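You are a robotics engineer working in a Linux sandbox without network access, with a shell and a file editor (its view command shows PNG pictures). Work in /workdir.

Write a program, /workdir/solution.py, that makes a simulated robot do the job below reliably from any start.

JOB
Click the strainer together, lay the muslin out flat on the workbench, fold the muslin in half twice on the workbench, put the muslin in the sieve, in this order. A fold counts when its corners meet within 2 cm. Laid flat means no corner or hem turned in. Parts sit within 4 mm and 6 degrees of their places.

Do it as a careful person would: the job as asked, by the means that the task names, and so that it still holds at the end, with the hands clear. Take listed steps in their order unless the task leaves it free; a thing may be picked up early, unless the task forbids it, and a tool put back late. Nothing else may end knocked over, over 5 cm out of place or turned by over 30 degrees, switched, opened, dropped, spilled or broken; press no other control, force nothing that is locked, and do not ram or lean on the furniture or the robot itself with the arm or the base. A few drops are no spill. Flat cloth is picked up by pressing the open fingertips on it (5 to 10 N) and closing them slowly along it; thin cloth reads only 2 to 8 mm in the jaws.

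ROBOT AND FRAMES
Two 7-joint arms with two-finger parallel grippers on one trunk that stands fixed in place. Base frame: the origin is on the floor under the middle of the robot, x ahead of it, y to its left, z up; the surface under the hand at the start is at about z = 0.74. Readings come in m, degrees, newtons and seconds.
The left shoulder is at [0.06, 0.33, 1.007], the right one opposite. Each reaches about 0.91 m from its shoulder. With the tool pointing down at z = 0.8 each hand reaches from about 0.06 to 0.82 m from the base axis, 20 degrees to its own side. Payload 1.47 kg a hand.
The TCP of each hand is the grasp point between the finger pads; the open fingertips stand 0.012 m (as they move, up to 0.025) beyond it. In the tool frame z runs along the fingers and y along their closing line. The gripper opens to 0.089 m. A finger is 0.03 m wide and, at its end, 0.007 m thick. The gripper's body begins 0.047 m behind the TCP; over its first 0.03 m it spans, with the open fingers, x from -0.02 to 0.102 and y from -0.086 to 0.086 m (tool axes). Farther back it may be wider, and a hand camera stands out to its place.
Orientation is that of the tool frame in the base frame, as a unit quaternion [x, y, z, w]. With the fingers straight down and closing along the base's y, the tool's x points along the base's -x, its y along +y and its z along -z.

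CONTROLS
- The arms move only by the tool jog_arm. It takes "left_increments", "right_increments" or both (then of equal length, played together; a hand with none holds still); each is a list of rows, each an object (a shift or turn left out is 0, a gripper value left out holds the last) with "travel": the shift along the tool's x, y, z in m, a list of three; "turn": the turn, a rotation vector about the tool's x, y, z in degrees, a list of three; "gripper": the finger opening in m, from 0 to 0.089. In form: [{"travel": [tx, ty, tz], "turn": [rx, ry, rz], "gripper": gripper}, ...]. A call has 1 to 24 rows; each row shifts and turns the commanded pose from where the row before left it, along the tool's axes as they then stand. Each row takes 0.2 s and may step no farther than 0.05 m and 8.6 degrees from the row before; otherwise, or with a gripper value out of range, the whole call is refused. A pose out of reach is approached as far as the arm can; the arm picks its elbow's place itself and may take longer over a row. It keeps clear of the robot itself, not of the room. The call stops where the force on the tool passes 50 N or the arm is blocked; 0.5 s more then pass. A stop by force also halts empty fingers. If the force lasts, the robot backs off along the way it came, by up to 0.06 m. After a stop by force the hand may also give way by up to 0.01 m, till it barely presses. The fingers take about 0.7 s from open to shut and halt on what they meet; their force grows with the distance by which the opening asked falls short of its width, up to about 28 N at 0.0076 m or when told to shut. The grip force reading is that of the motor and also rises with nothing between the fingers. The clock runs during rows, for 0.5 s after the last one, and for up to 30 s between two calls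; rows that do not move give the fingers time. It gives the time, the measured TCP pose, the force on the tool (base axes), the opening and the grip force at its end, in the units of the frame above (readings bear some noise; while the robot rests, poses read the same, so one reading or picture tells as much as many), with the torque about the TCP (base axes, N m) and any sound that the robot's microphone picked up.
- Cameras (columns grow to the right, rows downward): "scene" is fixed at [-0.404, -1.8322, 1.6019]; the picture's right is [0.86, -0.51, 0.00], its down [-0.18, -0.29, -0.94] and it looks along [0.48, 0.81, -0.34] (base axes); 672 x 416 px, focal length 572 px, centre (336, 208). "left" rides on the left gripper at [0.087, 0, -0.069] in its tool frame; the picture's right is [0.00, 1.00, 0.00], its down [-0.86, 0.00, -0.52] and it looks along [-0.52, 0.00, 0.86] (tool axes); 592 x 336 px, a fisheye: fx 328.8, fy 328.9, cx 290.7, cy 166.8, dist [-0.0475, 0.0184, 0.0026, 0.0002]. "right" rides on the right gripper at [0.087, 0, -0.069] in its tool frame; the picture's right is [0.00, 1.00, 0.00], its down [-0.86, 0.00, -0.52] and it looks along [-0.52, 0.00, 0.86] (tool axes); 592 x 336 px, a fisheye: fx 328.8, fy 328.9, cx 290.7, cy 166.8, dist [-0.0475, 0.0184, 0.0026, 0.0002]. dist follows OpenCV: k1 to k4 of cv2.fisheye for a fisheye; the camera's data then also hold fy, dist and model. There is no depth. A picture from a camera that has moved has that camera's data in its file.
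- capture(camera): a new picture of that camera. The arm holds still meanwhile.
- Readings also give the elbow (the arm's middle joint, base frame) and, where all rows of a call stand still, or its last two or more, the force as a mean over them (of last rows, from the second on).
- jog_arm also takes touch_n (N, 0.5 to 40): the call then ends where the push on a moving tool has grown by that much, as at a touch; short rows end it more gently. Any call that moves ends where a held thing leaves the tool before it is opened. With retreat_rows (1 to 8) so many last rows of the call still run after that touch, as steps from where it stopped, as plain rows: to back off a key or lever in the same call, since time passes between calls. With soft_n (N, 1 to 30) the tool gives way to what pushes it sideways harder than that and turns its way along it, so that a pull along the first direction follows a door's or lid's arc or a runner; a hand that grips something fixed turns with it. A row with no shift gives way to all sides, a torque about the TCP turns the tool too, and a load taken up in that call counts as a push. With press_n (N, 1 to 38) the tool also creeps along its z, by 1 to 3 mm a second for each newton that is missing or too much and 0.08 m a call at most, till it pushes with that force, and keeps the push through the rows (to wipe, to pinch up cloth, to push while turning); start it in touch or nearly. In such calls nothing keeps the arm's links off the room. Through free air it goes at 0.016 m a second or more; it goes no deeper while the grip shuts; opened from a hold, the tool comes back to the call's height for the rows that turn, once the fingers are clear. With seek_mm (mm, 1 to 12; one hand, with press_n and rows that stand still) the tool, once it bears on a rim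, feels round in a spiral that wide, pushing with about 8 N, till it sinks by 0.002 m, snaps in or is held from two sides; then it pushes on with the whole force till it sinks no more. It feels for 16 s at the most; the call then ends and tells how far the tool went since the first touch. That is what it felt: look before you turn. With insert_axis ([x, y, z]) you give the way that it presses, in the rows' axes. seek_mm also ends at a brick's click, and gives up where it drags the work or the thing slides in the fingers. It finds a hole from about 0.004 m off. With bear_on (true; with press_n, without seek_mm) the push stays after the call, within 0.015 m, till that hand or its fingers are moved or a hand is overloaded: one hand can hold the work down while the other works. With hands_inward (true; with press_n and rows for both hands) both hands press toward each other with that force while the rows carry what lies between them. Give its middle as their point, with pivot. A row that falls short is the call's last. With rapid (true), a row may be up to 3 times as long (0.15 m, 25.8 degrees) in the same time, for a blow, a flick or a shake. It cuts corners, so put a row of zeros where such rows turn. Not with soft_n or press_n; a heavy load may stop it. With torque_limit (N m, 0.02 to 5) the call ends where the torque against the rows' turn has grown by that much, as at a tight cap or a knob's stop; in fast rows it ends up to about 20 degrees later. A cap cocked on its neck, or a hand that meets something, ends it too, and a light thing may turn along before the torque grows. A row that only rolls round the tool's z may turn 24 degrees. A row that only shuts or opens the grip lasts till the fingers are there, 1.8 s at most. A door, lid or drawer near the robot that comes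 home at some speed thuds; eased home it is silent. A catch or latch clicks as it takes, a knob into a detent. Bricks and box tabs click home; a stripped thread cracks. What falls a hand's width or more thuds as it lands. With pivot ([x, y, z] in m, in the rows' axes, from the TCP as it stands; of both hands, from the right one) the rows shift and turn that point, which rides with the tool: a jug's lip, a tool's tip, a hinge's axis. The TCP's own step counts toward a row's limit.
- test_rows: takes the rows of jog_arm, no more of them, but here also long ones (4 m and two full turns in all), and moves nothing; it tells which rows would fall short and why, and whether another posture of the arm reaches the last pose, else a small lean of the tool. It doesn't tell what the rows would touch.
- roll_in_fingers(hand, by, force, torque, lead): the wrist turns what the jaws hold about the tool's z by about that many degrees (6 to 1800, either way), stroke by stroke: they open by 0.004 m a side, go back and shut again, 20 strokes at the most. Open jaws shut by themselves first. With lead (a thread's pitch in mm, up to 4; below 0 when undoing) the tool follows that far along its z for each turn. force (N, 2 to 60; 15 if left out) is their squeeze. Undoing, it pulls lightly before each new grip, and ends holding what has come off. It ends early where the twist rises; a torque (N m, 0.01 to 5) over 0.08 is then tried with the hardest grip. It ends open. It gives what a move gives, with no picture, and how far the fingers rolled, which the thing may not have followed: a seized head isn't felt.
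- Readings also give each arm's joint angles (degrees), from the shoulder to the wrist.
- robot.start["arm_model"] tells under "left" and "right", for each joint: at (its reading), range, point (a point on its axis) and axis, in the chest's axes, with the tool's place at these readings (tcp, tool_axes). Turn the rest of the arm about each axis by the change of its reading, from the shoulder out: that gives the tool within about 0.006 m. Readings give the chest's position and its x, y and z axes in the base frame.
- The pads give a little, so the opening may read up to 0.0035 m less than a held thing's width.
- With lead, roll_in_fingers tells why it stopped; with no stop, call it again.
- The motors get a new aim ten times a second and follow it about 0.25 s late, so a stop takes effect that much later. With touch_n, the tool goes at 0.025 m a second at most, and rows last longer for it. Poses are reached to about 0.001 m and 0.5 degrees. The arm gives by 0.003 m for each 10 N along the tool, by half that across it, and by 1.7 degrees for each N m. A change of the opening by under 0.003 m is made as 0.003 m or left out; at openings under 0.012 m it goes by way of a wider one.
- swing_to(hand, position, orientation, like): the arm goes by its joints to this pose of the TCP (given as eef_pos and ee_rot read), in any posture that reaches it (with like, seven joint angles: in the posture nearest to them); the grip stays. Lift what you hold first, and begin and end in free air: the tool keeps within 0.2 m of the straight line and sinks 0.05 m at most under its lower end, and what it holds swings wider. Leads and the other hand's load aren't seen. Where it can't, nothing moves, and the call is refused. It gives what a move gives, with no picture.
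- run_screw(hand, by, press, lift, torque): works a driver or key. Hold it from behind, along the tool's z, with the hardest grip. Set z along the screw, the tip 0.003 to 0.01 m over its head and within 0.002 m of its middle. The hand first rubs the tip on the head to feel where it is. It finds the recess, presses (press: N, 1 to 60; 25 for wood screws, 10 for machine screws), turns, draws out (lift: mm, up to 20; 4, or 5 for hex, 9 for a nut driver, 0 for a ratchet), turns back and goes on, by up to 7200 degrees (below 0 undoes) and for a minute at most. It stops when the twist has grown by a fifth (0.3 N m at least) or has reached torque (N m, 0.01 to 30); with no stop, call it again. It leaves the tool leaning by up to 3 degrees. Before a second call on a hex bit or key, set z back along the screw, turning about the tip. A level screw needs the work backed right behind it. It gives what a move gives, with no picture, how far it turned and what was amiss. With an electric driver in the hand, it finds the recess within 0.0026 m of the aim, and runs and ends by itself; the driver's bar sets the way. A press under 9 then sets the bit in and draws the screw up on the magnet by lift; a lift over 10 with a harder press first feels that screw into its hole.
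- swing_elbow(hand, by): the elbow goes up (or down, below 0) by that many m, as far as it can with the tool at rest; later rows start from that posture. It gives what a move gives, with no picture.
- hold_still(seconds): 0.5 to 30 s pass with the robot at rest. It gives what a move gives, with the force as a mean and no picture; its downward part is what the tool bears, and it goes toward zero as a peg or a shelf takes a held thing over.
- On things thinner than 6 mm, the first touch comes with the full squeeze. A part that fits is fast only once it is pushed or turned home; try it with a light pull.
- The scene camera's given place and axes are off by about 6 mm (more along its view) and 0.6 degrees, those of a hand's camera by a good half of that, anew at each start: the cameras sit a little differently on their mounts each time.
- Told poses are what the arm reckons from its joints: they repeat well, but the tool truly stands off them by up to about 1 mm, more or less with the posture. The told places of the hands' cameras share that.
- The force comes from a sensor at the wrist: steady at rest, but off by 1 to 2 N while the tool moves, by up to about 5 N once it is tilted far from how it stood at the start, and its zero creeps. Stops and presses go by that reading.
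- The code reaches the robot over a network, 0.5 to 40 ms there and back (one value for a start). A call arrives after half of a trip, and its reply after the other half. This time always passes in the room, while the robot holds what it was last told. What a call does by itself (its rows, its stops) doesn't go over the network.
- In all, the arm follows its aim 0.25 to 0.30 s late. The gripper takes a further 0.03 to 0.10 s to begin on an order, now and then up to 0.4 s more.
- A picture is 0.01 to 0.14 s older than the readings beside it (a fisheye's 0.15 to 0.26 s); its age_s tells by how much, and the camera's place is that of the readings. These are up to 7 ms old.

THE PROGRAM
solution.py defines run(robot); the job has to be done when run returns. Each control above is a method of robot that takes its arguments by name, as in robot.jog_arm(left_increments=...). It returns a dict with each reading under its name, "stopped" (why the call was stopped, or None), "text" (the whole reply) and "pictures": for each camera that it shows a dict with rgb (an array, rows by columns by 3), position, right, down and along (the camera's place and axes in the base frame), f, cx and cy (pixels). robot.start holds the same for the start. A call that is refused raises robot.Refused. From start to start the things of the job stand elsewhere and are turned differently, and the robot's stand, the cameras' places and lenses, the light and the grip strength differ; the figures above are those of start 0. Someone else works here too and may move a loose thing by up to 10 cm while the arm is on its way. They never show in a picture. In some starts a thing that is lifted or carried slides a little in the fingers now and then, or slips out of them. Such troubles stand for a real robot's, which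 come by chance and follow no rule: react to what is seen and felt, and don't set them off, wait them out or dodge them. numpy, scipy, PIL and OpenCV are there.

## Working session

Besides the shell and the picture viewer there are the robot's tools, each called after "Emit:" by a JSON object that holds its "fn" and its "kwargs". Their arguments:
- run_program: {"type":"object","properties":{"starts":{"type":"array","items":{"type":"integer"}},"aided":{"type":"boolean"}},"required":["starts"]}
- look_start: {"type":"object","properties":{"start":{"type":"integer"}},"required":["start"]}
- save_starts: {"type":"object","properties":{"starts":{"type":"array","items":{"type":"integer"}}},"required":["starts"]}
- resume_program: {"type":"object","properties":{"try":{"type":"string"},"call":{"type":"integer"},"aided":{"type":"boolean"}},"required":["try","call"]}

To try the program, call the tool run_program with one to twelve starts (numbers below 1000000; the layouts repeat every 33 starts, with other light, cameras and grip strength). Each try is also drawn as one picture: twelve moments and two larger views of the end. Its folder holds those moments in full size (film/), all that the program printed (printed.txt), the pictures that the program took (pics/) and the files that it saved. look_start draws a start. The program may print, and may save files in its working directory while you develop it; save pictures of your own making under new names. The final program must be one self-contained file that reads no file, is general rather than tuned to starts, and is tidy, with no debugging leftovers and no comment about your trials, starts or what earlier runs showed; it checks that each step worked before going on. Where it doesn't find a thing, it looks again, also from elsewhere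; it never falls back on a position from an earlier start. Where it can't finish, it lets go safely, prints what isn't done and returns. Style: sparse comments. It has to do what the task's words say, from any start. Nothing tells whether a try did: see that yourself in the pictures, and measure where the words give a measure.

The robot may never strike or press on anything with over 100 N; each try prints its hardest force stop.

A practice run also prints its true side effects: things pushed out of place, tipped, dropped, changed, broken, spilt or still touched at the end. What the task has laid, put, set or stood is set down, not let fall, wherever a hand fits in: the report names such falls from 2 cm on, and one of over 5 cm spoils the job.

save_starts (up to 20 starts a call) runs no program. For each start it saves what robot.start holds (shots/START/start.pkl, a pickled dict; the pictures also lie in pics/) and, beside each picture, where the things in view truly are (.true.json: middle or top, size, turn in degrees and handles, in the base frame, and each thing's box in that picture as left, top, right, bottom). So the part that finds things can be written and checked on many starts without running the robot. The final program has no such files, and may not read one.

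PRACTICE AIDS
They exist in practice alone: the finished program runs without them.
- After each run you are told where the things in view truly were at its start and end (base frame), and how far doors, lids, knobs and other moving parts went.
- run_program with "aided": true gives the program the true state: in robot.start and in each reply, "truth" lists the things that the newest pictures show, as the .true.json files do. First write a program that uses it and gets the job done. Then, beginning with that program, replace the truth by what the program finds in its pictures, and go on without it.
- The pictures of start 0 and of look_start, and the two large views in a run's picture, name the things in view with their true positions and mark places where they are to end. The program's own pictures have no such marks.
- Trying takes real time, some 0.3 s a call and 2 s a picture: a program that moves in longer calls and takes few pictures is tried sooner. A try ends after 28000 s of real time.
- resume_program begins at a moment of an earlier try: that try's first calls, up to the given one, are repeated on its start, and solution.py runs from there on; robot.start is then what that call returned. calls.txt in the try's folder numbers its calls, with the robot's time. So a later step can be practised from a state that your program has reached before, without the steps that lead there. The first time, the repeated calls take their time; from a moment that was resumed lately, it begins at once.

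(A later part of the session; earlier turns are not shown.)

```bash
cd /workdir && cat src/f_build.py
```

```text
# ---------------------------------------------------------------- the strainer

Move = namedtuple('Move', 'pick place goal socket')


def carried(pose, body, goal):
    """Where the hand is once the body that it holds has come to the goal."""
    T = goal.R @ body.R.T
    return Pose(goal.p + T @ (pose.p - body.p), T @ pose.R, pose.opening)


def riding(body, start, end):
    """Where the held body is once the hand has gone from start to end."""
    T = end.R @ start.R.T
    return Body(body.kind, end.p + T @ (body.p - start.p), T @ body.R)


def holds(part, heights, width, depth, normal, yaws, pitches, slack=0.016):
    """Hand poses about points on the part's axis, with the fingertips so deep beyond them."""
    for height, yaw, pitch in lattice(heights, yaws, pitches):
        R = ori(yaw, pitch)
        sine, cosine = R[:, 0] @ normal, -R[:, 2] @ normal
        if cosine > (0.5 if normal is UP else 0.85):
            x = -0.012 * sine
            z = tip(width) - (depth - (0.015 - abs(x)) * abs(sine)) / cosine
            yield Pose(part.place([0, 0, height]) - R @ [x, 0, z], R, min(width + slack, OPEN))


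def grasps(part):
    """Holds that are exact enough to put the part into its socket."""
    if part.tilt < 10:
        turns = range(0, 360, 15), (0, 12, 24, -12)
    else:
        turns = heading(part.axis) + np.array([0, 180]), (-24, -18, -10, 0, 15, 30, 45, 52, 58, 64)
    if part.kind is LEG:
        shape = ([0.052], 0.022, 0.018, part.axis) if part.tilt < 45 else ([0.048], 0.022, 0.0085, UP)
    else:
        shape = ([0.027], 0.015, 0.008, part.axis) if part.tilt < 70 else ([0.0125], 0.030, 0.009, UP)
    return list(holds(part, *shape, *turns))


def rough_grasps(part):
    """Holds that only serve to get a fallen part out of a tight place."""
    across, pitches = heading(part.axis) + np.array([0, 180]), (-18, -10, 0, 15, 30)
    if part.kind is PLUG:
        return list(holds(part, [0.016], 0.034, 0.007, UP, across[0] + np.arange(0, 360, 30), pitches, 0.010))
    return [*holds(part, (0.020, 0.034, 0.048, 0.060, 0.072), 0.022, 0.005, UP, across, pitches, 0.009),
            *holds(part, [0.041], 0.082, 0.005, UP, across + 90, pitches)]


class Assembly:
    """The right hand brings the basin to the middle and watches it; the left one clicks the parts into it."""

    def __init__(self, rig, bench):
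        self.rig, self.bench, self.arm = rig, bench, rig.left
        self.reference = None

    def run(self):
        bench = self.bench
        for step in self.free_basin, self.fetch_basin:
            attempt(self.rig, step, 4, lambda: bench.find_basin(self.rig.right, bench.basin.p))
        attempt(self.rig, lambda: self.locate_basin(calibrate=True), 3)
        if len(bench.parts) < len(SOCKETS):
            attempt(self.rig, self.look_again, 3)
        for _ in range(16):
            if len(bench.filled) < len(SOCKETS):
                attempt(self.rig, self.next_part, 6, self.look_again)
        if len(bench.filled) < len(SOCKETS):
            raise Failed('not all parts are in')
        attempt(self.rig, self.locate_basin, 3)
        attempt(self.rig, self.mount_tray, 6, self.look_again)

    def look_again(self):
        bench = self.bench
        for shift in np.roll((0, -0.14, 0.15), bench.searches):
            views = bench.survey(shift) + [self.rig.right.look()]
            views += [self.arm.look(look_pose(xyz(bench.basin.p, BENCH), 0.40, yaw, -10)) for yaw in (70, 180)]
            trays = [find_square(TRAY, views, foot, 'xyzuvw') for foot in (BOARD, BENCH + 0.045, BENCH + 0.08)]
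            bench.tray = max(filter(None, trays), key=lambda tray: tray.match, default=bench.tray)
            if norm(bench.tray.p - bench.basin.p) > 0.2:
                bench.basin = find_square(BASIN, views[-3:], BENCH, 'xyw') or bench.basin
            bench.take_stock(views)
            if len(bench.parts) + len(bench.filled) == len(SOCKETS) and any(trays):
                break
            bench.searches += 1
        if norm(bench.tray.p - bench.basin.p) > 0.2:
            self.locate_basin()
            self.centre_basin()

    def locate_basin(self, calibrate=False):
        """Measures the basin from above and notes how the watching camera sees it there."""
        bench = self.bench
        park(self.arm)
        before = self.rig.right.look(look_pose(bench.basin.p, 0.47, 270, -40))
        near = (find_square(BASIN, [before], BENCH, 'xyw') or bench.basin).p
        basin = not calibrate and find_square(BASIN, self.arm.look_round(near, 0.20, (-85, 85)), BENCH, 'xyw')
        if basin:
            bench.basin = basin
        else:
            bench.find_basin(self.arm, near)
        self.reference = bench.basin, before
        check(bench.basin)  #D
        if norm(self.watched_basin().p - bench.basin.p) > 0.002:
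            raise Failed('the basin does not stand still')

    def watched_basin(self):
        return follow(*self.reference, self.rig.right.look(), [self.bench.tray]) or self.bench.basin

    def room_for_basin(self):
        """How far toward the left hand the basin can slide."""
        bench = self.bench
        bench.map_obstacles(but=bench.basin)
        ahead = lattice(np.linspace(-0.115, 0.115, 24), [0.120, 0.130], [0.004])
        goal = np.array([bench.front + 0.135, min(bench.basin.p[1], 0.03), BENCH])
        while bench.overlap(ahead + goal)[-1] < 0 and goal[1] < 0.03:
            goal[1] += 0.005
        return Body(BASIN, goal, np.eye(3))

    def clear_of_parts(self):
        """The place near the basin's own where it is farthest from the parts that lie about."""
        bench = self.bench
        bench.map_obstacles(but=bench.basin)
        foot = lattice(*[np.linspace(-0.11, 0.11, 23)] * 2, [0.004])
        spots = [p for p in bench.basin.p + lattice([0, 0.05], [-0.06, 0, 0.06], [0]) if bench.overlap(foot + p)[0] < 0]
        best = max(spots, key=lambda p: min(np.abs(p - part.centre).max() for part in bench.parts), default=bench.basin.p)
        return Body(BASIN, best, np.eye(3))

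    def free_basin(self):
        """Draws the basin out from under the muslin where that hangs over its wall; the right hand holds the cloth."""
        bench, arm = self.bench, self.rig.right
        if (point := bench.draped()) is None:
            return
        away = heading(point - bench.basin.p)
        away -= wrap(away - bench.basin.yaw, 90)
        hold = fingers_at(xyz(point + toward(away) * 0.032, BENCH + 0.012), ori(180 + wrap(away, 180), -12))
        arm.travel(raised(hold, 0.06)._replace(opening=0.07))
        arm.move(hold._replace(opening=None), step=0.005, touch_n=4)
        arm.move(*[arm.pose._replace(opening=opening) for opening in np.r_[np.linspace(0.07, 0, 8), 0, 0]])
        log('free', arm.opening), snap('right')  #D
        if arm.opening > 0.001:
            arm.move(raised(hold, 0.04), step=0.01)
        else:
            arm.move(raised(hold, -0.016), step=0.004, touch_n=4)
            arm.press(15, bear_on=True)
        snap('right')  #D
        back = bench.basin.moved(-0.05 * toward(away), -UP * (bench.basin.yaw - wrap(bench.basin.yaw, 90)))
        drag(self.arm, bench.basin, back)
        snap('right')  #D
        park(self.arm)
        # Laid down sideways, the cloth does not come to lie on its own corner.
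        arm.move(*[Pose(hold.p + toward(away) * 0.02 + [0, y, z], hold.R) for y, z in ((-0.03, 0.005), (-0.07, 0))], step=0.01)
        arm.grip(0.04)
        arm.move(raised(arm.pose, 0.08))
        arm.look(look_pose(point, 0.25, 180, -5)), snap('right')  #D
        bench.find_basin(arm, back.p)
        if bench.draped() is not None:
            raise Failed('the muslin still hangs on the basin')

    def fetch_basin(self, goal=None):
        goal = goal or self.room_for_basin()
        park(self.arm)
        drag(self.rig.right, self.bench.basin, goal)
        self.bench.basin = goal

    def centre_basin(self):
        if norm((self.room_for_basin().p - self.bench.basin.p) * [0.6, 1, 1]) > 0.04:
            self.fetch_basin()
            self.locate_basin()

    def cost(self, pose):
        lean, yaw = lean_and_yaw(pose.R)
        wrist = pose.p - pose.R[:, 2] * WRIST
        if norm(lean) > 74 or wrist[0] < 0.14 or wrist[1] < self.bench.basin.p[1] - 0.15:
            return np.inf
        strain = max(0, abs(wrap(yaw - self.arm.outward(pose.p))) - 110)
        return self.bench.tightness(pose) + 0.3 * norm(lean) + 0.012 * lean @ lean + 0.3 * strain

    def usable(self, poses):
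        """The poses that the hand can take, with their costs, the easiest first."""
        rated = [(cost + max(0, 10 - self.arm.posture(pose)[5]), pose) for pose in poses
                 if (cost := self.cost(pose)) < np.inf and self.arm.reaches(pose, raised(pose, 0.08))]
        return sorted(rated, key=lambda pair: pair[0])

    def plan(self, part, picks, goals):
        """The easiest way within reach to bring the part to one of the goals, given as (cost, body, socket)."""
        options = []
        for cost, pick in picks[:60]:
            for extra, goal, socket in goals:
                place = carried(pick, part, goal)
                twist = np.diff([wrap(lean_and_yaw(pose.R)[1] - self.arm.outward(pose.p)) for pose in (pick, place)])[0]
                options.append((cost + extra + self.cost(place) + 0.08 * abs(twist), Move(pick, place, goal, socket)))
        options.sort(key=lambda pair: pair[0])
        return next((m for cost, m in options if cost < np.inf and self.arm.reaches(m.place, raised(m.place, 0.08))), None)

    def plan_direct(self, part):
        places = self.bench.basin.place(SOCKETS)
        sockets = [0] if part.kind is PLUG else [i for i in (1, 3, 2, 4) if i not in self.bench.filled]
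        upright = turn(swing(part.axis, UP)) @ part.R
        picks = self.usable(grasps(part)) if part.tilt < 100 else []
        for choice in [[i] for i in sockets] if part.tilt < 10 else [sockets]:
            goals = [(0, Body(part.kind, places[i], spin(a) @ upright), i) for i in choice for a in range(0, 360, 15)]
            if move := self.plan(part, picks, goals):
                return move
        return None

    def plan_by_way(self, part):
        """Puts the part down again, where and how it can then go straight in if that is possible."""
        tilt = max(t for t in part.kind.rests if t <= 90)
        spots = self.bench.free_spots(part.centre, 0.6 * part.kind.length)
        picks = self.usable(grasps(part))
        for spot in spots[:30:2] if picks else ():
            goals = [laid(part, spot, tilt, direction) for direction in range(0, 360, 30)]
            goals = [(self.usable([onward.pick])[0][0], goal, None) for goal in goals if (onward := self.plan_direct(goal))]
            if move := self.plan(part, picks, goals):
                return move
        tilt = min(part.kind.rests, key=lambda rest: abs(rest - part.tilt))
        spots = sorted((p for p in spots if norm(p - part.centre) > 0.05), key=lambda p: abs(norm(p - self.arm.shoulder) - 0.6))
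        goals = [laid(part, spot, tilt, direction) for spot in spots[:3] for direction in range(0, 360, 45)]
        goals = [(-10 * len(self.usable(grasps(goal))), goal, None) for goal in goals]
        return self.plan(part, picks or self.usable(rough_grasps(part)), goals)

    def plan_part(self, part, planners):
        self.bench.map_obstacles(but=part)
        return next(filter(None, (planner(part) for planner in planners)), None)

    def choose_part(self):
        bench = self.bench
        queue = sorted(bench.parts, key=lambda part: (part.tilt > 10, part.kind is LEG, norm(part.p - bench.basin.p)))
        rounds = product([list(filter(bench.in_basin, queue)), queue], [self.plan_direct, self.plan_by_way])
        return next((part for parts, planner in rounds for part in parts if self.plan_part(part, [planner])), None)

    def next_part(self):
        bench, arm = self.bench, self.arm
        self.centre_basin()
        guess = self.choose_part()
        if guess is None and any(0.11 < np.abs(part.centre - bench.basin.p).max() < 0.2 for part in bench.parts):
            self.fetch_basin(self.clear_of_parts())
            self.locate_basin()
            guess = self.choose_part()
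        if guess is None:
            raise Failed('no further part is seen within reach')
        arm.loosen()
        part = refit_part(guess, arm.look_round(guess.centre, 0.15, (-80, 80)), [bench.tray], bench.supports(guess))
        if part is None:
            raise Failed(f'the {guess.kind.name} is not where it was seen')
        check(part)  #D
        bench.parts[bench.parts.index(guess)] = part
        gaps = norm((bench.basin.place(SOCKETS) - part.p)[:, :2])
        if gaps.min() < 0.004 and part.tilt < 10 and (part.kind is LEG) == (gaps.argmin() > 0):
            bench.parts.remove(part)
            self.push_on(xyz(part.p, BENCH + SOCKETS[0, 2] + part.kind.length))
            return bench.filled.add(gaps.argmin())
        move = self.plan_part(part, [self.plan_direct, self.plan_by_way])
        if move is None:
            raise Failed(f'the {part.kind.name} cannot be gripped')
        log('plan', part.kind.name, move.socket, [(pose.p, round(norm(lean_and_yaw(pose.R)[0])), round(lean_and_yaw(pose.R)[1]), self.bench.tightness(pose)) for pose in move[:2]])  #D
        move = self.pick(part, move, [bench.tray])
        bench.parts.remove(part)
        if move.socket is None:
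            self.set_down(part, move)
            bench.parts.append(move.goal)
        else:
            self.insert(part, move)

    def pick(self, body, move, blockers):
        """Grips the body; gives the move as it is with the hold that was got."""
        arm, pose = self.arm, move.pick
        if norm(lean_and_yaw(pose.R)[0]) > 35 and arm.reaches(raised(pose, 0.16)):
            arm.unwind()
            with suppress(Failed):
                arm.swing_to(raised(pose, 0.16))
        arm.travel(raised(pose, 0.07)._replace(opening=OPEN))
        seen = fit(body, [arm.look()], 'xy', (12, 5, 2.5), blockers)
        log('before pick', (seen.p - body.p) * 1000, seen.match)  #D
        if seen.match < 0.22 or norm(seen.p - body.p) > 0.006:
            raise Failed(f'the {body.kind.name} has moved')
        arm.grip(pose.opening)
        if arm.move(raised(pose, 0.05), pose, step=0.005, touch_n=6) and arm.p[2] > pose.p[2] + 0.005:
            arm.move(raised(pose, 0.07))
            raise Failed(f'the fingers met something over the {body.kind.name}')
        arm.grip(0)
        log('picked', arm.opening)  #D
        if not arm.holding:
            raise Failed(f'the {body.kind.name} is not in the fingers')
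        pose = raised(pose, arm.p[2] - pose.p[2])
        return move._replace(pick=pose, place=carried(pose, body, move.goal))

    def carry(self, body, move, above):
        """Carries the body gently: low, round tall things, and away from where it would be lost if it fell."""
        bench, arm = self.bench, self.arm
        load = body.kind.points if body.kind is not TRAY else lattice(*[np.linspace(-0.112, 0.112, 12)] * 2, [0])
        load = np.r_[(body.place(load) - move.pick.p) @ move.pick.R, hand_points(0.02)]
        straight = arm.between(move.pick, move.place._replace(opening=None), 0.012)
        sideways = np.cross(UP, move.place.p - move.pick.p)
        sideways /= max(norm(sideways), 0.25)
        phase = np.linspace(0, np.pi, len(straight))
        sag = 0.015 * (body.kind is LEG)  # A leg may slide a long way down in the fingers.
        ways = []
        for bow, skew in lattice(np.linspace(-0.15, 0.15, 11), np.linspace(-0.06, 0.06, 5)):
            aside = bow * np.sin(phase) + skew * np.sin(2 * phase)
            path = [pose._replace(p=pose.p + sideways * by) for pose, by in zip(straight, aside)]
            lift = np.array([max(bench.overlap(load @ pose.R.T + pose.p)[2], -0.005) for pose in path])
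            lift += np.interp(lift, [0, 0.012], [0.020, 0.020 + sag])
            places = np.array([pose.p for pose in path])
            risk = np.interp(places[:, 0] - bench.front, [0, 0.04, 0.16], [57, 6, 1])
            if body.kind is not TRAY:
                risk += np.interp(np.abs((places - bench.tray.p) @ bench.tray.R)[:, :2].max(1), [0.11, 0.16], [12, 0])
            lift[0], lift[-1] = max(lift[0], arm.p[2] - move.pick.p[2]), max(lift[-1], above)
            lift = ndimage.maximum_filter1d(lift, 5, mode='nearest')
            ways.append((((lift + 0.01) * risk)[1:] @ norm(np.diff(places, axis=0)), list(map(raised, path, lift))))
        ways.sort(key=lambda way: way[0])
        path = next((path for _, path in ways if arm.reaches(*path[2:-2:2])), ways[0][1])
        log('carry', [(pose.p * 1000).round().astype(int).tolist() for pose in path[::4]])  #D
        try:
            arm.move(*path, raised(straight[-1], above), step=0.018)
        except Short:
            arm.unwind()
            arm.travel(raised(straight[-1], above))
        if not arm.holding:
            raise Failed(f'the {body.kind.name} slipped out')

    def release(self, pose):
        self.arm.grip(pose.opening)
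        self.arm.move(raised(self.arm.pose, 0.075), step=0.025)

    def set_down(self, body, move):
        self.carry(body, move, 0.030)
        self.arm.move(raised(move.place, -0.004)._replace(opening=None), step=0.002, touch_n=3)
        self.release(move.place)

    def set_aside(self, move):
        """Takes the part away from its socket to the bench. A plug is laid on its side, which shows what way up it is."""
        part, kind = move.goal, move.goal.kind
        self.arm.move(raised(move.place, 0.066)._replace(opening=None), step=0.01)
        turns = [spin(yaw) @ turn(move.place.R[:, 1] * tilt) @ part.R
                 for yaw, tilt in lattice(range(0, 360, 30), (-52, 52) if kind is PLUG else [0])]
        for spot in self.bench.free_spots(np.array([0.55, 0.42, BENCH]), 0.035):
            goals = [(0, Body(kind, xyz(spot, BENCH - (kind.points @ R[2]).min()), R), None) for R in turns]
            if aside := self.plan(part, [(0, move.place)], goals):
                return self.set_down(part, aside)

    def bring(self, body, move, above):
        """Carries the body over its place on the basin; gives the move that is left if the basin has shifted."""
        bench = self.bench
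        self.carry(body, move, above)
        if body.kind is TRAY:
            bench.tray = riding(body, move.pick, self.arm.pose)
        basin = self.watched_basin()
        check(basin, 'watched at hover'), check(riding(body, move.pick, self.arm.pose), 'in hand')  #D
        place = carried(move.place, bench.basin, basin)
        bench.basin = basin
        bench.map_obstacles(but=bench.tray if body.kind is TRAY else None)
        return Move(move.place, place, riding(move.goal, move.place, place), move.socket)

    def insert(self, part, planned):
        arm, rig = self.arm, self.rig
        move = self.bring(part, planned, 0.052)
        if norm(move.place.p - planned.place.p) > 0.01:
            self.set_aside(planned)
            raise Failed('the basin has shifted')
        seat = move.place._replace(opening=None)
        rig.snapped = False
        arm.move(raised(seat, 0.042 if part.kind is LEG else 0.026), step=0.01)
        arm.move(seat, step=0.004, touch_n=4)
        log('first stop', (arm.p - seat.p) * 1000)  #D
        for force, options in (9, {}), (18, {}), (18, {'seek_mm': 6}), (24, {}):
            if not rig.snapped:
                arm.press(force, 8, **options)
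        log('pressed', (arm.p - seat.p) * 1000, rig.snapped)  #D
        if not rig.snapped:
            self.set_aside(move)
            raise Failed(f'the {part.kind.name} did not click in')
        self.release(move.place)
        self.bench.filled.add(move.socket)

    def push_on(self, point):
        """Pushes a part home with the shut fingers and checks that its top is then at this point."""
        arm = self.arm
        pose = arm.leaned(point, ori(self.bench.basin.yaw + 90), tip(0), 0.06)
        arm.travel(raised(pose, 0.04)._replace(opening=0))
        if touched := arm.move(raised(pose, -0.006), step=0.004, touch_n=4):
            arm.press(22, 8)
        proud = arm.p[2] - pose.p[2]
        log('push_on', touched, round(proud, 4), self.rig.snapped)  #D
        arm.move(raised(arm.pose, 0.055), step=0.015)
        if not touched or abs(proud) > 0.004:
            raise Failed('a part is not home')

    def mount_tray(self):
        """The tray slips over the pegs of the legs; it is on when it stands square over the basin at its height."""
        bench, arm = self.bench, self.arm
        for _ in range(3):
            arm.loosen()
            views = arm.look_round(bench.tray.p, 0.24, (-85, 85))
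            tray = bench.tray = find_square(TRAY, views, bench.tray.p[2], 'xyzuvw') or bench.tray
            bench.basin = self.watched_basin()
            seat = Body(TRAY, bench.basin.p + UP * TRAY_SEAT, spin(tray.yaw - wrap(tray.yaw - bench.basin.yaw, 90)))
            check(tray), check(bench.basin)  #D
            if tray.match and norm((tray.place(SOCKETS) - seat.place(SOCKETS)) * [1, 1, 1.5]).max() < 0.011:
                return self.push_on(seat.p + UP * MESH)
            self.put_tray_on(tray)
        raise Failed('the tray is not on the legs')

    def put_tray_on(self, tray):
        bench, arm = self.bench, self.arm
        bench.map_obstacles(but=tray)
        picks = [Pose(tray.place(toward(a) * 0.11 + UP * 0.048), tray.R @ ori(a + flip, pitch), 0.03)
                 for a in range(0, 360, 90) for flip in (90, -90) for pitch in (0, 15)]
        goals = [(0, Body(TRAY, bench.basin.p + UP * TRAY_SEAT, spin(a) @ bench.basin.R), None) for a in range(0, 360, 90)]
        move = self.plan(tray, self.usable(picks), goals)
        if move is None:
            raise Failed('the tray cannot be gripped')
        move = self.bring(tray, self.pick(tray, move, []), 0.026)
        if norm(move.place.p - move.pick.p) > 0.008:
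            move = self.bring(riding(move.goal, move.place, move.pick), move, 0.036)
        held = riding(move.goal, move.place, arm.pose)
        seen = fit(held, [arm.look(), self.rig.right.look()], reaches=(14, 7, 3, 2))
        check(seen, 'seen in hand')  #D
        if seen.match > 0.5 and norm(seen.place(SOCKETS) - held.place(SOCKETS)).max() > 0.004:
            held = seen
        seat = carried(arm.pose, held, move.goal)
        arm.move(raised(seat, 0.020), step=0.004)
        arm.move(seat, step=0.003, touch_n=5)
        log('tray stop', (arm.p - seat.p) * 1000)  #D
        self.release(move.place)
        bench.tray = move.goal


def laid(part, spot, tilt, direction):
    """The part resting on the bench at this spot, turned no more than that takes."""
    goal = resting(part.kind, spot, tilt, direction, BENCH + 0.001)
    level = turn(np.cross(UP, toward(heading(part.axis))) * (tilt - part.tilt))
    return Body(part.kind, goal.p, spin(direction - heading(part.axis)) @ level @ part.R)


def park(arm):
    arm.travel(Pose(np.array([0.36, arm.shoulder[1] * 1.3, BENCH + 0.26]), ori(180), OPEN))


def drag(arm, body, goal):
    """Slides the basin, or the tray with all that is under it, over the bench by the wall on the arm's side."""
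    yaw, side = wrap(body.yaw, 90), np.sign(arm.shoulder[1])
    body = Body(body.kind, body.p, spin(yaw))
    wall = (body.kind.points[-1] + [0, -0.002, 0.008]) * [0, side, 1]
    for pitch in (0, 15, -15):
        hold = Pose(body.place(wall), ori(yaw + 90 - 90 * side, pitch), 0.036)
        if arm.reaches(hold, carried(hold, body, goal)):
            break
    arm.travel(raised(hold, 0.09)._replace(opening=OPEN))
    seen = fit(body, [arm.look()], 'xy', (12, 5, 2.5))
    log('before drag', (seen.p - body.p) * 1000, seen.match)  #D
    if seen.match < 0.25 or norm((seen.p - body.p) * [0.4, 1, 1]) > 0.008:
        raise Failed(f'the {body.kind.name} has moved')
    arm.move(raised(hold, 0.026))
    if arm.move(hold, step=0.005, touch_n=6):
        raise Failed(f'the fingers met the {body.kind.name}')
    arm.grip(0)
    if not arm.holding or arm.opening > 0.009:
        raise Failed(f'the wall of the {body.kind.name} is not in the fingers')
    along_front = Body(body.kind, xyz([min(body.p[0], goal.p[0]), (goal if goal.p[0] > body.p[0] else body).p[1]], goal.p[2]), goal.R)
    arm.move(*[carried(hold, body, place)._replace(opening=None) for place in (along_front, goal)], step=0.015)
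    arm.grip(hold.opening)
    arm.move(raised(arm.pose, 0.08))


def let_go(rig):
    """Sets down whatever the hands hold, and lifts them clear."""
    for arm in rig.left, rig.right:
        if arm.holding:
            with suppress(Short):
                arm.move(raised(arm.pose, BENCH + 0.027 - arm.p[2]), step=0.005, touch_n=3)
        if arm.p[2] < BENCH + 0.19:
            arm.grip(min(OPEN, arm.opening + 0.014))
            try:
                arm.move(raised(arm.pose, 0.08), step=0.02)
            except Short:
                arm.unwind()


def attempt(rig, step, times, recover=None):
    """Does the step; after a failure it lets go, recovers and tries again."""
    for turn_number in range(times):
        try:
            if turn_number:
                let_go(rig)
                recover and recover()
            return step()
        except Failed as trouble:
            if turn_number == times - 1:
                raise
            print(f'trying again: {trouble}')
```

```bash
cd /workdir && cat src/d_arm.py src/e_bench.py src/y_run.py src/z_dev.py; cat x11.py x3.py xb.sh lg.sh cl.sh
```

```text
# ---------------------------------------------------------------- moving

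Pose = namedtuple('Pose', 'p R opening', defaults=(None,))


def raised(pose, by):
    return pose._replace(p=pose.p + UP * by)


def lean_and_yaw(R):
    lean = swing(-UP, R[:, 2])
    return lean, heading(-(turn(-lean) @ R)[:, 0])


def look_pose(target, distance, yaw, lean=0.0):
    """The hand pose whose camera sees the target along a ray that leans so far from the vertical."""
    R = ori(yaw, 25 - lean)
    return Pose(np.asarray(target) - R @ (turn([0, -25, 0]) @ UP * distance + CAMERA), R, OPEN)


class Rig:
    """The robot's controls and its latest readings."""

    def __init__(self, robot):
        self.robot, self.read = robot, dict(robot.start)
        self.snapped = False
        self.arms = self.left, self.right = [Arm(self, name, robot.start['arm_model'][name]) for name in HANDS]

    def call(self, control, **arguments):
        try:
            reply = getattr(self.robot, control)(**arguments)
        except self.robot.Refused as refusal:
            raise Failed(f'{control} was refused: {refusal}')
        self.read.update(reply)
        self.snapped |= 'snap' in str(reply.get('heard'))
        return reply

    def play(self, paths, **options):
        """Runs one row per pose; tells whether a touch ended it."""
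        rows = {arm.name + '_increments': arm.rows(path) for arm, path in paths.items()}
        for i in range(0, len(next(iter(paths.values()))), 24):
            reply = self.call('jog_arm', **{key: value[i:i + 24] for key, value in rows.items()}, **options)
            stopped = reply['stopped']
            if stopped and options and 'left the tool' not in stopped:
                return True
            if stopped:
                raise Failed(stopped)
            for arm, path in paths.items():
                if 'out of reach' in reply['text'] and norm(arm.p - path[:i + 24][-1].p) > 0.008:
                    raise Short(f'the {arm.name} hand fell short')
        return False

    def go(self, ways, step=0.04, **options):
        """Moves each arm through its list of poses, all in step."""
        paths = {arm: [arm.pose] for arm in ways}
        for goals in zip(*ways.values()):
            legs = [(path, path[-1], goal, turn_of(goal.R @ path[-1].R.T)) for path, goal in zip(paths.values(), goals)]
            count = 1 + int(max(max(norm(b.p - a.p) / step, norm(vector) / 8) for _, a, b, vector in legs))
            for path, a, b, vector in legs:
                path += [Pose(a.p + (b.p - a.p) * t, turn(vector * t) @ a.R, b.opening) for t in np.arange(1, count + 1) / count]
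        return self.play({arm: path[1:] for arm, path in paths.items()}, **options)

    def glide(self, goals, step=0.045):
        """Moves the arms together, each wrist turning the way that its range allows."""
        count = max(len(arm.between(arm.pose, goal, step)) for arm, goal in goals.items()) - 1
        self.play({arm: arm.between(arm.pose, goal, step, count)[1:] for arm, goal in goals.items()})


class Arm:
    def __init__(self, rig, name, model):
        self.rig, self.name, self.camera = rig, name, Camera()
        chest, origin = np.array(rig.read['chest axes']), np.array(rig.read['chest position'])
        self.zero, self.limits = np.array(model['at']), np.array(model['range'])
        self.pivots, self.axes = model['point'] @ chest + origin, unit(model['axis'] @ chest)
        self.home = Pose(model['tcp'] @ chest + origin, (model['tool_axes'] @ chest).T)
        self.shoulder = self.pivots[0]
        self.rest = Pose(np.array([0.42, self.shoulder[1], BENCH + 0.33]), ori(180))

    p = property(lambda self: np.array(self.rig.read[self.name + '_eef_pos'], float))
    R = property(lambda self: Rotation.from_quat(self.rig.read[self.name + '_ee_rot']).as_matrix())
    pose = property(lambda self: Pose(self.p, self.R))
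    opening = property(lambda self: self.rig.read[self.name + '_opening'])
    force = property(lambda self: np.array(self.rig.read[self.name + '_contact_force'], float))
    joints = property(lambda self: np.array(self.rig.read[self.name + '_joint angles'], float))
    holding = property(lambda self: 0.0003 < self.opening < 0.086 and self.rig.read[self.name + '_grip_force'] > 8)

    def hand(self):
        return Body(HAND, self.p, self.R)

    def forward(self, joints):
        R, t, pivots, axes = np.eye(3), np.zeros(3), [], []
        for pivot, axis, angle in zip(self.pivots, self.axes, joints - self.zero):
            pivots.append(R @ pivot + t)
            axes.append(R @ axis)
            R = R @ turn(axis * angle)
            t = pivots[-1] - R @ pivot
        return R @ self.home.p + t, R @ self.home.R, np.array(pivots), np.array(axes)

    def posture(self, pose, spare=1.0):
        """Joint angles, elbow up, that reach the pose with room to spare, or None."""
        wrist = pose.p - pose.R[:, 2] * WRIST - self.shoulder
        if norm(wrist[:2]) < 0.11 * spare or norm((pose.p - self.shoulder)[:2]) < 0.205 or norm(wrist) > 0.73 - 0.01 * spare:
            return None
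        q = np.array([heading(wrist) * np.sign(self.axes[0][2]), 10, 0, 115, 0, 55, 0.0])
        _, R, _, axes = self.forward(q)
        q[6] = wrap(lean_and_yaw(pose.R)[1] - lean_and_yaw(R)[1]) * np.sign(axes[6][2])
        ease = np.array([1, 1, 0.15, 1, 1, 1, 1])
        for _ in range(40):
            p, R, pivots, axes = self.forward(q)
            error = np.r_[pose.p - p, 0.2 * np.radians(turn_of(pose.R @ R.T))]
            if norm(error) < 5e-4:
                room = np.minimum(q - self.limits[:, 0], self.limits[:, 1] - q)
                return q if (room > np.array([10, 10, 10, 4, 10, 10, 10]) * spare).all() else None
            J = np.c_[np.cross(axes, p - pivots), 0.2 * axes].T * ease
            change = np.degrees(ease * (J.T @ np.linalg.solve(J @ J.T + 2e-4 * np.eye(6), error)))
            q = q + change * min(1, 20 / np.abs(change).max())
        return None

    def reaches(self, *poses):
        return all(self.posture(pose) is not None for pose in poses)

    def leaned(self, point, R, beyond=0.0, room=0.0):
        """The pose with `point` so far beyond the TCP, leaning no more than the reach needs."""
        sideways = np.cross(unit(xyz(point - self.shoulder, 0)), UP)
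        for lean in (0, 8, -8, 16, -16, 24, 32, 40, 48):
            tool = turn(sideways * lean) @ R
            pose = Pose(point - tool[:, 2] * beyond, tool)
            if self.reaches(pose, raised(pose, room)):
                return pose
        raise Failed(f'{np.round(point, 2)} is out of reach')

    def outward(self, point):
        """The yaw in the middle of the wrist's range over this point."""
        return heading(point[:2] - self.shoulder[:2]) + 180

    def yaw_at(self, joints):
        """The tool's yaw, counted on through the wrist's range without wrapping."""
        _, R, _, axes = self.forward(joints * [1, 1, 1, 1, 1, 1, 0])
        rough = lean_and_yaw(R)[1] % 360 + joints[6] * np.sign(axes[6][2])
        return rough + wrap(lean_and_yaw(self.forward(joints)[1])[1] - rough)

    def between(self, start, goal, step, least=1):
        """Poses along the straight line that keep the wrist within its range."""
        postures = [self.joints if norm(start.p - self.p) < 0.1 else self.posture(start, 0), self.posture(goal, 0)]
        if any(q is None for q in postures):
            raise Failed(f'{np.round(goal.p, 2)} is out of reach')
        a, b = (np.r_[pose.p, lean_and_yaw(pose.R)[0], self.yaw_at(q)] for pose, q in zip((start, goal), postures))
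        count = 1 + int(max(norm(b[:3] - a[:3]) / step, norm(b[3:] - a[3:]) / 7.5, least - 1))
        return [Pose(x[:3], turn(x[3:6]) @ ori(x[6]), goal.opening) for x in np.linspace(a, b, count, False)] + [goal]

    def rows(self, path):
        rows = []
        for a, b in zip([self.pose] + path, path):
            rows.append({'travel': (a.R.T @ (b.p - a.p)).tolist(), 'turn': turn_of(a.R.T @ b.R).tolist()})
            if b.opening is not None:
                rows[-1]['gripper'] = float(np.clip(b.opening, 0, OPEN))
        return rows

    def move(self, *poses, **options):
        return self.rig.go({self: poses}, **options)

    def grip(self, opening):
        self.rig.call('jog_arm', **{self.name + '_increments': [{'gripper': float(opening)}]})

    def swing_to(self, pose):
        posture = self.posture(pose)
        self.rig.call('swing_to', hand=self.name, position=pose.p.tolist(),
                      orientation=Rotation.from_matrix(pose.R).as_quat().tolist(),
                      **({} if posture is None else {'like': posture.tolist()}))

    def unwind(self):
        """Brings the arm, high up, into its plain elbow-up posture."""
        for share, height in (0, 0.15), (0.2, 0.26), (0.2, 0.26):
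            if self.p[2] < BENCH + height - 0.04:
                ease = self.forward(self.joints)[3][6] * (np.clip(self.joints[6], -135, 135) - self.joints[6]) * (share > 0)
                with suppress(Short):
                    self.move(Pose(xyz(self.p + (self.rest.p - self.p) * share, BENCH + height), turn(ease) @ self.R))
        for _ in range(2):
            with suppress(Failed):
                return self.swing_to(self.rest)
            with suppress(Short):
                self.move(Pose(xyz((self.p + self.rest.p) / 2, BENCH + 0.38), turn(-lean_and_yaw(self.R)[0] / 3) @ self.R))
        self.swing_to(self.rest)

    def loosen(self):
        if abs(self.joints[0]) > 100 or abs(self.joints[2]) > 70 or self.joints[5] < 0:
            self.unwind()

    def within_reach(self, pose):
        """The pose, drawn in as far as the arm needs."""
        inward = xyz(self.rest.p, min(pose.p[2], self.rest.p[2])) - pose.p
        return next(filter(self.reaches, (pose._replace(p=pose.p + inward * t) for t in np.linspace(0, 1, 16))), pose)

    def travel(self, goal, over=BENCH + 0.19):
        """Goes up to a safe height, across, and down to the goal."""
        for last in (False, True):
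            start, end = (raised(pose, max(0, over - pose.p[2])) for pose in (self.pose, goal))
            try:
                if start.p[2] > self.p[2] + 0.09:
                    self.move(start)
                return self.move(start, *self.between(start, self.within_reach(end), 0.045)[1:], goal, step=0.048)
            except Short:
                if last:
                    raise
                self.unwind()

    def press(self, force, rows=6, **options):
        """Pushes straight down."""
        self.rig.play({self: [self.pose] * rows}, press_n=force, insert_axis=(-self.R[2]).tolist(), **options)

    def look(self, pose=None):
        if pose:
            self.travel(self.within_reach(pose))
        self.rig.call('hold_still', seconds=0.5)
        return self.picture()

    def picture(self):
        picture = self.rig.call('capture', camera=self.name)['pictures'][self.name]
        return View(picture, self.camera, self.p, self.R, self.opening)

    def look_round(self, point, height, rolls):
        """Pictures from above a point with the wrist rolled between them, so that the camera's offsets cancel."""
        rolls = sorted(rolls, reverse=self.yaw_at(self.joints) > self.outward(point))
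        for lean in (0, 8, 16, 24, 32, 40):
            tilt = turn(np.cross(unit(xyz(point - self.shoulder, 0)), UP) * lean)
            poses = [Pose(point + tilt @ UP * height, tilt @ ori(self.outward(point) + roll), OPEN) for roll in rolls]
            poses = [pose._replace(p=np.maximum(pose.p, [0.31, -1, 0])) for pose in poses]
            if self.reaches(*poses, raised(poses[0], max(0, BENCH + 0.19 - poses[0].p[2]))):
                break
        views = [self.look(poses[0])]
        for change in np.diff(rolls):
            count = int(abs(change) / 23) + 1
            self.rig.call('jog_arm', **{self.name + '_increments': [{'turn': [0, 0, float(-change / count)]}] * count})
            views.append(self.look())
        return views


# ---------------------------------------------------------------- the workbench

MARGINS = (0.0, 0.004, 0.010, 0.020)
HAND_BODY = np.concatenate([lattice(np.linspace(-0.02, 0.102, 9), np.linspace(-0.086, 0.086, 12), [-0.044, -0.08]),
                            lattice([0.115], [-0.03, 0, 0.03], [-0.06, -0.10]),
                            cylinder(0.056, -0.08, -0.10, -0.13, -0.16), cylinder(0.065, -0.19, -0.22, -0.25, -0.29)])


@cache
def hand_points(opening):
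    """Points on the hand, in the tool frame, as it closes from this opening on a part."""
    fingers = [lattice([-0.015, 0, 0.015], side * (opening / 2 + np.array([0, thickness])), [z])
               for side in (-1, 1) for z, thickness in ((tip(max(opening - 0.016, 0)), 0.007), (0.0, 0.013), (-0.025, 0.024))]
    return np.concatenate(fingers + [HAND_BODY])


class Bench:
    """What lies where."""

    def __init__(self, rig):
        self.rig = rig
        self.floor = np.full(GRID.shape[:2], BENCH, np.float32)
        self.heap = np.zeros(GRID.shape[:2], bool)
        self.basin = self.tray = self.board = self.front = self.side = None
        self.parts, self.filled, self.maps, self.basin_views, self.searches = [], set(), [], [], 0

    @property
    def seated(self):
        return [Body(LEG if i else PLUG, self.basin.place(SOCKETS[i]), np.eye(3)) for i in self.filled]

    def find_basin(self, arm, near):
        """Locates the basin from close above, and calibrates the hand's camera on it."""
        for shift in (0, 0.2, -0.15):
            far = arm.look(look_pose(xyz(near[:2] + [0, shift], BENCH), 0.46, 180, -6))
            basin = find_square(BASIN, [far], BENCH, 'xyw')
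            if basin:
                views = self.basin_views = arm.look_round(basin.p, 0.22, (-120, 0, 120))
                close = find_square(BASIN, views, BENCH, 'xyw')
                if close and norm(close.p - basin.p) < 0.015:
                    self.basin = fit(close, views + [far], 'xyw', (12, 6, 3, 2), calibrate=True)
                    check(self.basin, arm.camera.offset * [1000, 1000, 1000, 1, 1, 1])  #D
                    return views + [far]
        raise Failed('the basin is not found')

    def draped(self):
        """The point of the basin's rim that the muslin hangs over, or None."""
        spots = lattice(*[np.arange(-0.1055, 0.106, 0.001)] * 2, [BASIN.length])
        spots = self.basin.place(spots[np.abs(spots).max(1) > 0.09])
        spots = spots[sample(depth_in(~self.heap), cell_of(spots)) < 0.06]
        hits = sum(sample((1 - view.blue) * ramp(view.light, 0.1, 0.25) * view.clear, view.project(spots)) > 0.35
                   for view in self.basin_views)
        log('draped', len(spots), hits.sum())  #D
        return hits @ spots / hits.sum() if hits.sum() > 15 else None

    def survey(self, shift=0.0):
        """Pictures of the left half of the bench."""
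        spots = [((0.42, 0.14), 265, 5), ((0.60, 0.26), 265, 0), ((0.42, 0.44), 270, 0), ((0.58, 0.58), 270, -5),
                 ((0.62, 0.38), 180, -22), ((0.38, 0.36), 180, 5), ((0.48, 0.44), 95, 15)]
        return [self.rig.left.look(look_pose((x, y + shift, BENCH), 0.46, yaw, lean)) for (x, y), yaw, lean in spots]

    def explore(self):
        right = self.find_basin(self.rig.right, np.array([0.46, -0.27]))
        right.append(self.rig.right.look(look_pose((0.66, -0.27, BENCH), 0.42, 180, -28)))
        for shift in (0, 0.1, -0.1):
            left = self.survey(shift)
            self.tray = find_square(TRAY, left, BOARD, 'xyzw')
            if self.tray:
                self.tray = fit(self.tray, left, calibrate=True)
                self.board = find_board(left, self.tray, self.basin)
                if self.board:
                    break
        else:
            raise Failed('the tray on its board is not found')
        self.map_floor(left, right)
        self.take_stock(left, self.basin)

    def map_floor(self, left, right):
        """The heights of all that stays put: bench, board, rings, and whatever else stands about."""
        blockers = [self.basin, self.tray]
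        x, y, _ = self.basin.p
        self.front = find_rim(left + right, 0, (0.195, x - 0.06), (y, y + 0.9), blockers + [self.board])
        self.side = find_rim(right, 1, (y - 0.35, y - 0.06), (self.front, self.front + 0.6), blockers)
        check(self.tray), log('front', self.front, 'side', self.side, 'board', self.board.p, self.board.yaw)  #D

        blockers.append(self.board)
        pale = agreed(top_views(left + right, 'cloth', BENCH, blockers, 0.35)) > 0.5
        printed = np.fmax.reduce(top_views(left + right, 'blue', BENCH, blockers, 0.35)) > 0.8
        for patch in patches(pale & (GRID > [self.front + 0.1, self.side - 0.03]).all(-1), 0.03):
            log('patch', GRID[patch].mean(0), patch.sum() * CELL ** 2, printed[patch].mean())  #D
            if printed[patch].mean() > 0.03:
                self.floor += np.minimum(patch * 0.045 + depth_in(patch) * 2.5, 0.28)
            else:
                self.heap |= patch
        self.floor[(GRID[..., 0] < self.front) | (GRID[..., 1] < self.side)] = BENCH - 0.001
        self.floor[GRID[..., 0] < 0.175] = BENCH + 0.045
        fill_hull(self.floor, cell_of(self.board.place(PLANK.points)), BOARD)
        for ring in self.board.place(RINGS):
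            fill_hull(self.floor, cell_of(ring + cylinder(0.017, 0)), BENCH + 0.023)

    def take_stock(self, views, *empty):
        blockers = [self.tray, *self.seated, *empty]
        self.parts = []
        for kind, count in ((PLUG, 1), (LEG, 4)):
            count -= sum(part.kind is kind for part in self.seated)
            self.parts += find_parts(kind, views, blockers, self.floor + self.heap * np.float32(0.06))[:count] if count else []
        [check(part) for part in self.parts]  #D

    def in_basin(self, part):
        return np.abs((part.centre - self.basin.p) @ self.basin.R)[:2].max() < 0.11

    def supports(self, part):
        """The heights that the part may be resting on."""
        return (BENCH + 0.005,) if self.in_basin(part) else (BENCH, BOARD)

    def map_obstacles(self, but=None):
        heights = self.floor.copy()
        if but is not self.basin:
            heights += self.heap * 0.06
            for piece in [BASIN.points, slab(0.104, 0.004)] + [s + cylinder(0.013, 0.021) for s in SOCKETS[1:]]:
                fill_hull(heights, cell_of(self.basin.place(piece)), BENCH + piece[:, 2].max())
        for body in [self.tray] + self.parts + (self.seated if but is not self.basin else []):
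            for piece in body.kind.pieces if body is not but else ():
                layer = np.zeros_like(heights)
                fill_hull(layer, cell_of(body.place(piece)), body.place(piece)[:, 2].max())
                heights = np.maximum(heights, layer)
        self.maps = np.array([cv2.dilate(heights, disc(margin)) for margin in MARGINS])

    def overlap(self, points):
        """For each margin: how far the points would have to rise to be clear of everything."""
        column, row = np.clip(np.round(cell_of(points)).astype(int), 0, np.array(GRID.shape[1::-1]) - 1).T
        return (self.maps[:, row, column] - points[:, 2]).max(1)

    def free_spots(self, near, half):
        spots = lattice(np.arange(self.front + 0.09, 0.66, 0.035), np.arange(-0.1, 0.75, 0.035), [BENCH + 0.002])
        around = lattice(*[np.linspace(-half, half, 7)] * 2, [0])
        return sorted((p for p in spots if self.overlap(around + p)[-1] < 0), key=lambda p: norm(p - near))

    def tightness(self, pose):
        """A cost for how near the hand comes to other things; infinite if it meets them."""
        return (0, 8, 30, 150, np.inf)[(self.overlap(hand_points(pose.opening) @ pose.R.T + pose.p) > 0).sum()]


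def run(robot):
    rig = Rig(robot)
    bench = Bench(rig)
    left_to_do = ['click the strainer together', 'lay the muslin flat, fold it twice and put it in the sieve']
    try:
        for arm in rig.right, rig.left:
            attempt(rig, arm.unwind, 2)
        attempt(rig, bench.explore, 3)
        for job in Assembly, Muslin:
            job(rig, bench).run()
            left_to_do.pop(0)
    except Failed as trouble:
        print(f'not done: {"; ".join(left_to_do)} ({trouble})')
    finally:
        with suppress(Failed):
            let_go(rig)
            for arm in rig.arms:
                park(arm)


# ================= dev hooks
import pickle as _pk, time as _tm, traceback as _tb
np.set_printoptions(precision=4, suppress=True, linewidth=250, legacy='1.25')
_S = {'t': 0, 'truth': [], 'n': 0, 'calls': 0, 'all': {}}
_print = print
def log(*a):
    with open('log.txt', 'a') as f: _print('%6.1f #%d' % (_S['t'], _S['calls']), *a, file=f)
def print(*a): _print(*a); log('PRINT', *a)
_NAMES = {'basin': 'catch basin', 'tray': 'mesh tray', 'leg': 'stand leg', 'plug': 'drain plug'}
def check(b, *a):
    T = [t for t in _S['truth'] if t['name'] == _NAMES[b.kind.name]]
    if not T: return log('CHECK', b.kind.name, b.centre, 'tilt %.0f m %.2f' % (b.tilt, b.match), *a)
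    t = min(T, key=lambda t: norm(t['centre'] - b.centre))
    log('CHECK', b.kind.name, b.centre.round(3), 'err', ((b.centre - t['centre']) * 1000).round(1), 'tilt %.0f/%d' % (b.tilt, t['tilt']), 'yaw %.1f' % wrap(b.yaw - t['yaw'], 90) if b.kind in (TRAY, BASIN) else '', 'm %.2f' % b.match, *a)
def snap(*cams):
    for c in cams or ('scene',): _S['robot'].capture(camera=c)
    cloth('snap')
def true(name): return [t for t in _S['truth'] if t['name'] == name]
def cloth(*a):
    for m in _S['truth']:
        if m['name'] == 'muslin':
            c = np.array(m['own_corners']); log('CLOTH', *a, (c * 1000).round().astype(int).tolist(), 'top', m['top_z'], 'open', m['lies_open'], 'sides', (norm(c - np.roll(c, -1, 0)) * 1000).round().astype(int)); return c
MODEL = {'left': {'at': [122.15, -31.5, -97.94, 101.9, -32.36, 75.69, -148.24], 'range': [[-175.0, 175.0], [-116.0, 118.0], [-175.0, 175.0], [-3.0, 181.0], [-175.0, 175.0], [-95.0, 178.0], [-175.0, 175.0]], 'point': [[0.06, 0.33, 0.0], [0.06, 0.33, 0.0], [0.1415, 0.4596, 0.2498], [0.1888, 0.4372, 0.246], [0.5066, 0.2894, 0.2251], [0.5066, 0.2894, 0.2251], [0.5714, 0.2495, 0.1282]], 'axis': [[0.0, 0.0, -1.0], [0.8467, -0.5321, 0.0], [-0.278, -0.4424, -0.8527], [0.3325, 0.7885, -0.5175], [-0.8245, 0.5094, 0.2464], [0.5259, 0.8505, 0.0016], [-0.0015, -0.0009, 1.0]], 'slides': [False, False, False, False, False, False, False], 'tcp': [0.5717, 0.2497, -0.0216], 'tool_axes': [[-1.0, -0.0004, -0.0015], [-0.0004, 1.0, 0.0009], [0.0015, 0.0009, -1.0]]}, 'right': {'at': [82.83, -23.05, -51.71, 124.88, -18.96, 70.91, -140.16], 'range': [[-175.0, 175.0], [-116.0, 118.0], [-175.0, 175.0], [-3.0, 181.0], [-175.0, 175.0], [-95.0, 178.0], [-175.0, 175.0]], 'point': [[0.06, -0.33, 0.0], [0.06, -0.33, 0.0], [0.0457, -0.4438, 0.2696], [0.0903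, -0.4193, 0.2823], [0.3732, -0.2157, 0.2395], [0.3732, -0.2157, 0.2395], [0.4315, -0.167, 0.1425]], 'axis': [[0.0, 0.0, 1.0], [-0.9922, 0.1249, 0.0], [-0.0489, -0.3884, 0.9202], [-0.5246, 0.794, 0.3073], [0.7252, 0.6058, -0.3272], [-0.6411, 0.7675, 0.0002], [-0.0003, 0.0, -1.0]], 'slides': [False, False, False, False, False, False, False], 'tcp': [0.4315, -0.167, -0.0073], 'tool_axes': [[-1.0, -0.0005, 0.0003], [-0.0005, 1.0, 0.0001], [-0.0003, 0.0, -1.0]]}}
class _Spy:
    def __init__(s, robot):
        _S['robot'] = s; s.r = robot; s.start = dict(robot.start); s.Refused = robot.Refused; s.last = dict(robot.start)
        if 'arm_model' not in s.start: s.start.update(s.hold_still(seconds=0.5), arm_model=MODEL)
    def __getattr__(s, name):
        def f(**k):
            r = getattr(s.r, name)(**k); _S['calls'] += 1
            s.last.update(r); _S['t'] = s.last['time']
            if r.get('truth'): _S['truth'] = r['truth']; _S['all'].update({t['name']: t for t in r['truth']})
            extra = [l[:150] for l in r['text'].split('\n') if not l.startswith(('time', 'left_', 'right_', 'chest', 'right joints', 'left joints', 'truth', 'taken', 'stops so far', 'head pan')) and 'as much as was asked' not in l]
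            if name in ('jog_arm', 'swing_to'):
                for h in HANDS:
                    if h + '_increments' in k or k.get('hand') == h:
                        log('   .', h[0], np.array(r[h + '_eef_pos']), np.round(r[h + '_joint angles']).astype(int), 'F', r[h + '_contact_force'], 'g', r[h + '_opening'], r[h + '_grip_force'], {a: b for a, b in k.items() if a[-2:] in ('_n', 'mm')} or '')
            if extra: log('!!', extra)
            if name == 'capture':
                _S['n'] += 1; _pk.dump((r['pictures'][k['camera']], {a: b for a, b in s.last.items() if a != 'pictures'}), open('cap_%03d_%s.pkl' % (_S['calls'], k['camera']), 'wb'))
            return r
        return f
_run = run
def run(robot):
    t = _tm.time()
    try: _run(_Spy(robot))
    except Exception as e: log(_tb.format_exc()); _print('EXC', repr(e))
    log('END wall %.0f cpu %.0f' % (_tm.time() - t, _tm.process_time()))
def run(robot):
    rig = Rig(robot); b = Bench(rig)
    for arm in rig.right, rig.left: attempt(rig, arm.unwind, 2)
    b.explore()
    a = Assembly(rig, b)
    attempt(rig, a.free_basin, 4, lambda: b.find_basin(rig.right, b.basin.p))
    m = Muslin(rig, b)
    attempt(rig, lambda: a.fetch_basin(Body(BASIN, xyz(m.strainer, BENCH), np.eye(3))), 3, lambda: b.find_basin(rig.right, b.basin.p))
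    b.tray = Body(TRAY, xyz(m.strainer, BENCH + TRAY_SEAT), np.eye(3))
    class Done(Exception): pass
    def stop(*a): raise Done()
    m.line_up = stop
    try:
        for _ in range(7): attempt(rig, m.advance, 3)
    except Done: print('FLAT after', _S['N'])
FOLDED, TURNED = 0, 0
def run(robot):
    rig, b, m = restore(robot)
    m.folds, m.turned = FOLDED, TURNED
    any(attempt(rig, m.advance, 2) for _ in range(8))
#!/bin/bash
# xb.sh start file [python overrides]
cd /workdir; printf 'START = %s\n%s\n' "$1" "$3" > tmp/over.py; ./build.sh state.py $2 tmp/over.py
#!/bin/bash
# lg.sh run start [from_call to_call]
awk -v a=${3:-0} -v b=${4:-99999} '{n=substr($2,2)+0; if ($2 ~ /^#/ && n>=a && n<=b) print}' /workdir/runs/$(printf %03d $1)_start$2/log.txt | sed -E 's/ +/ /g; s/^ ?[0-9.]+ //; s/\[ /[/g; s/ \]/]/g; s/array//g' | cut -c1-${W:-170}
#!/bin/bash
# cl.sh run start [from to]: cloth log and pictures
W=240 ./lg.sh "$@" | grep -v ' \. [lr] '
python3 t19.py $1 $2 $(./lg.sh "$@" | awk '/CLOTH look/{print substr($1,2)} /CLOTH snap/{print "s" substr($1,2)}' | tail -${N:-12})
```

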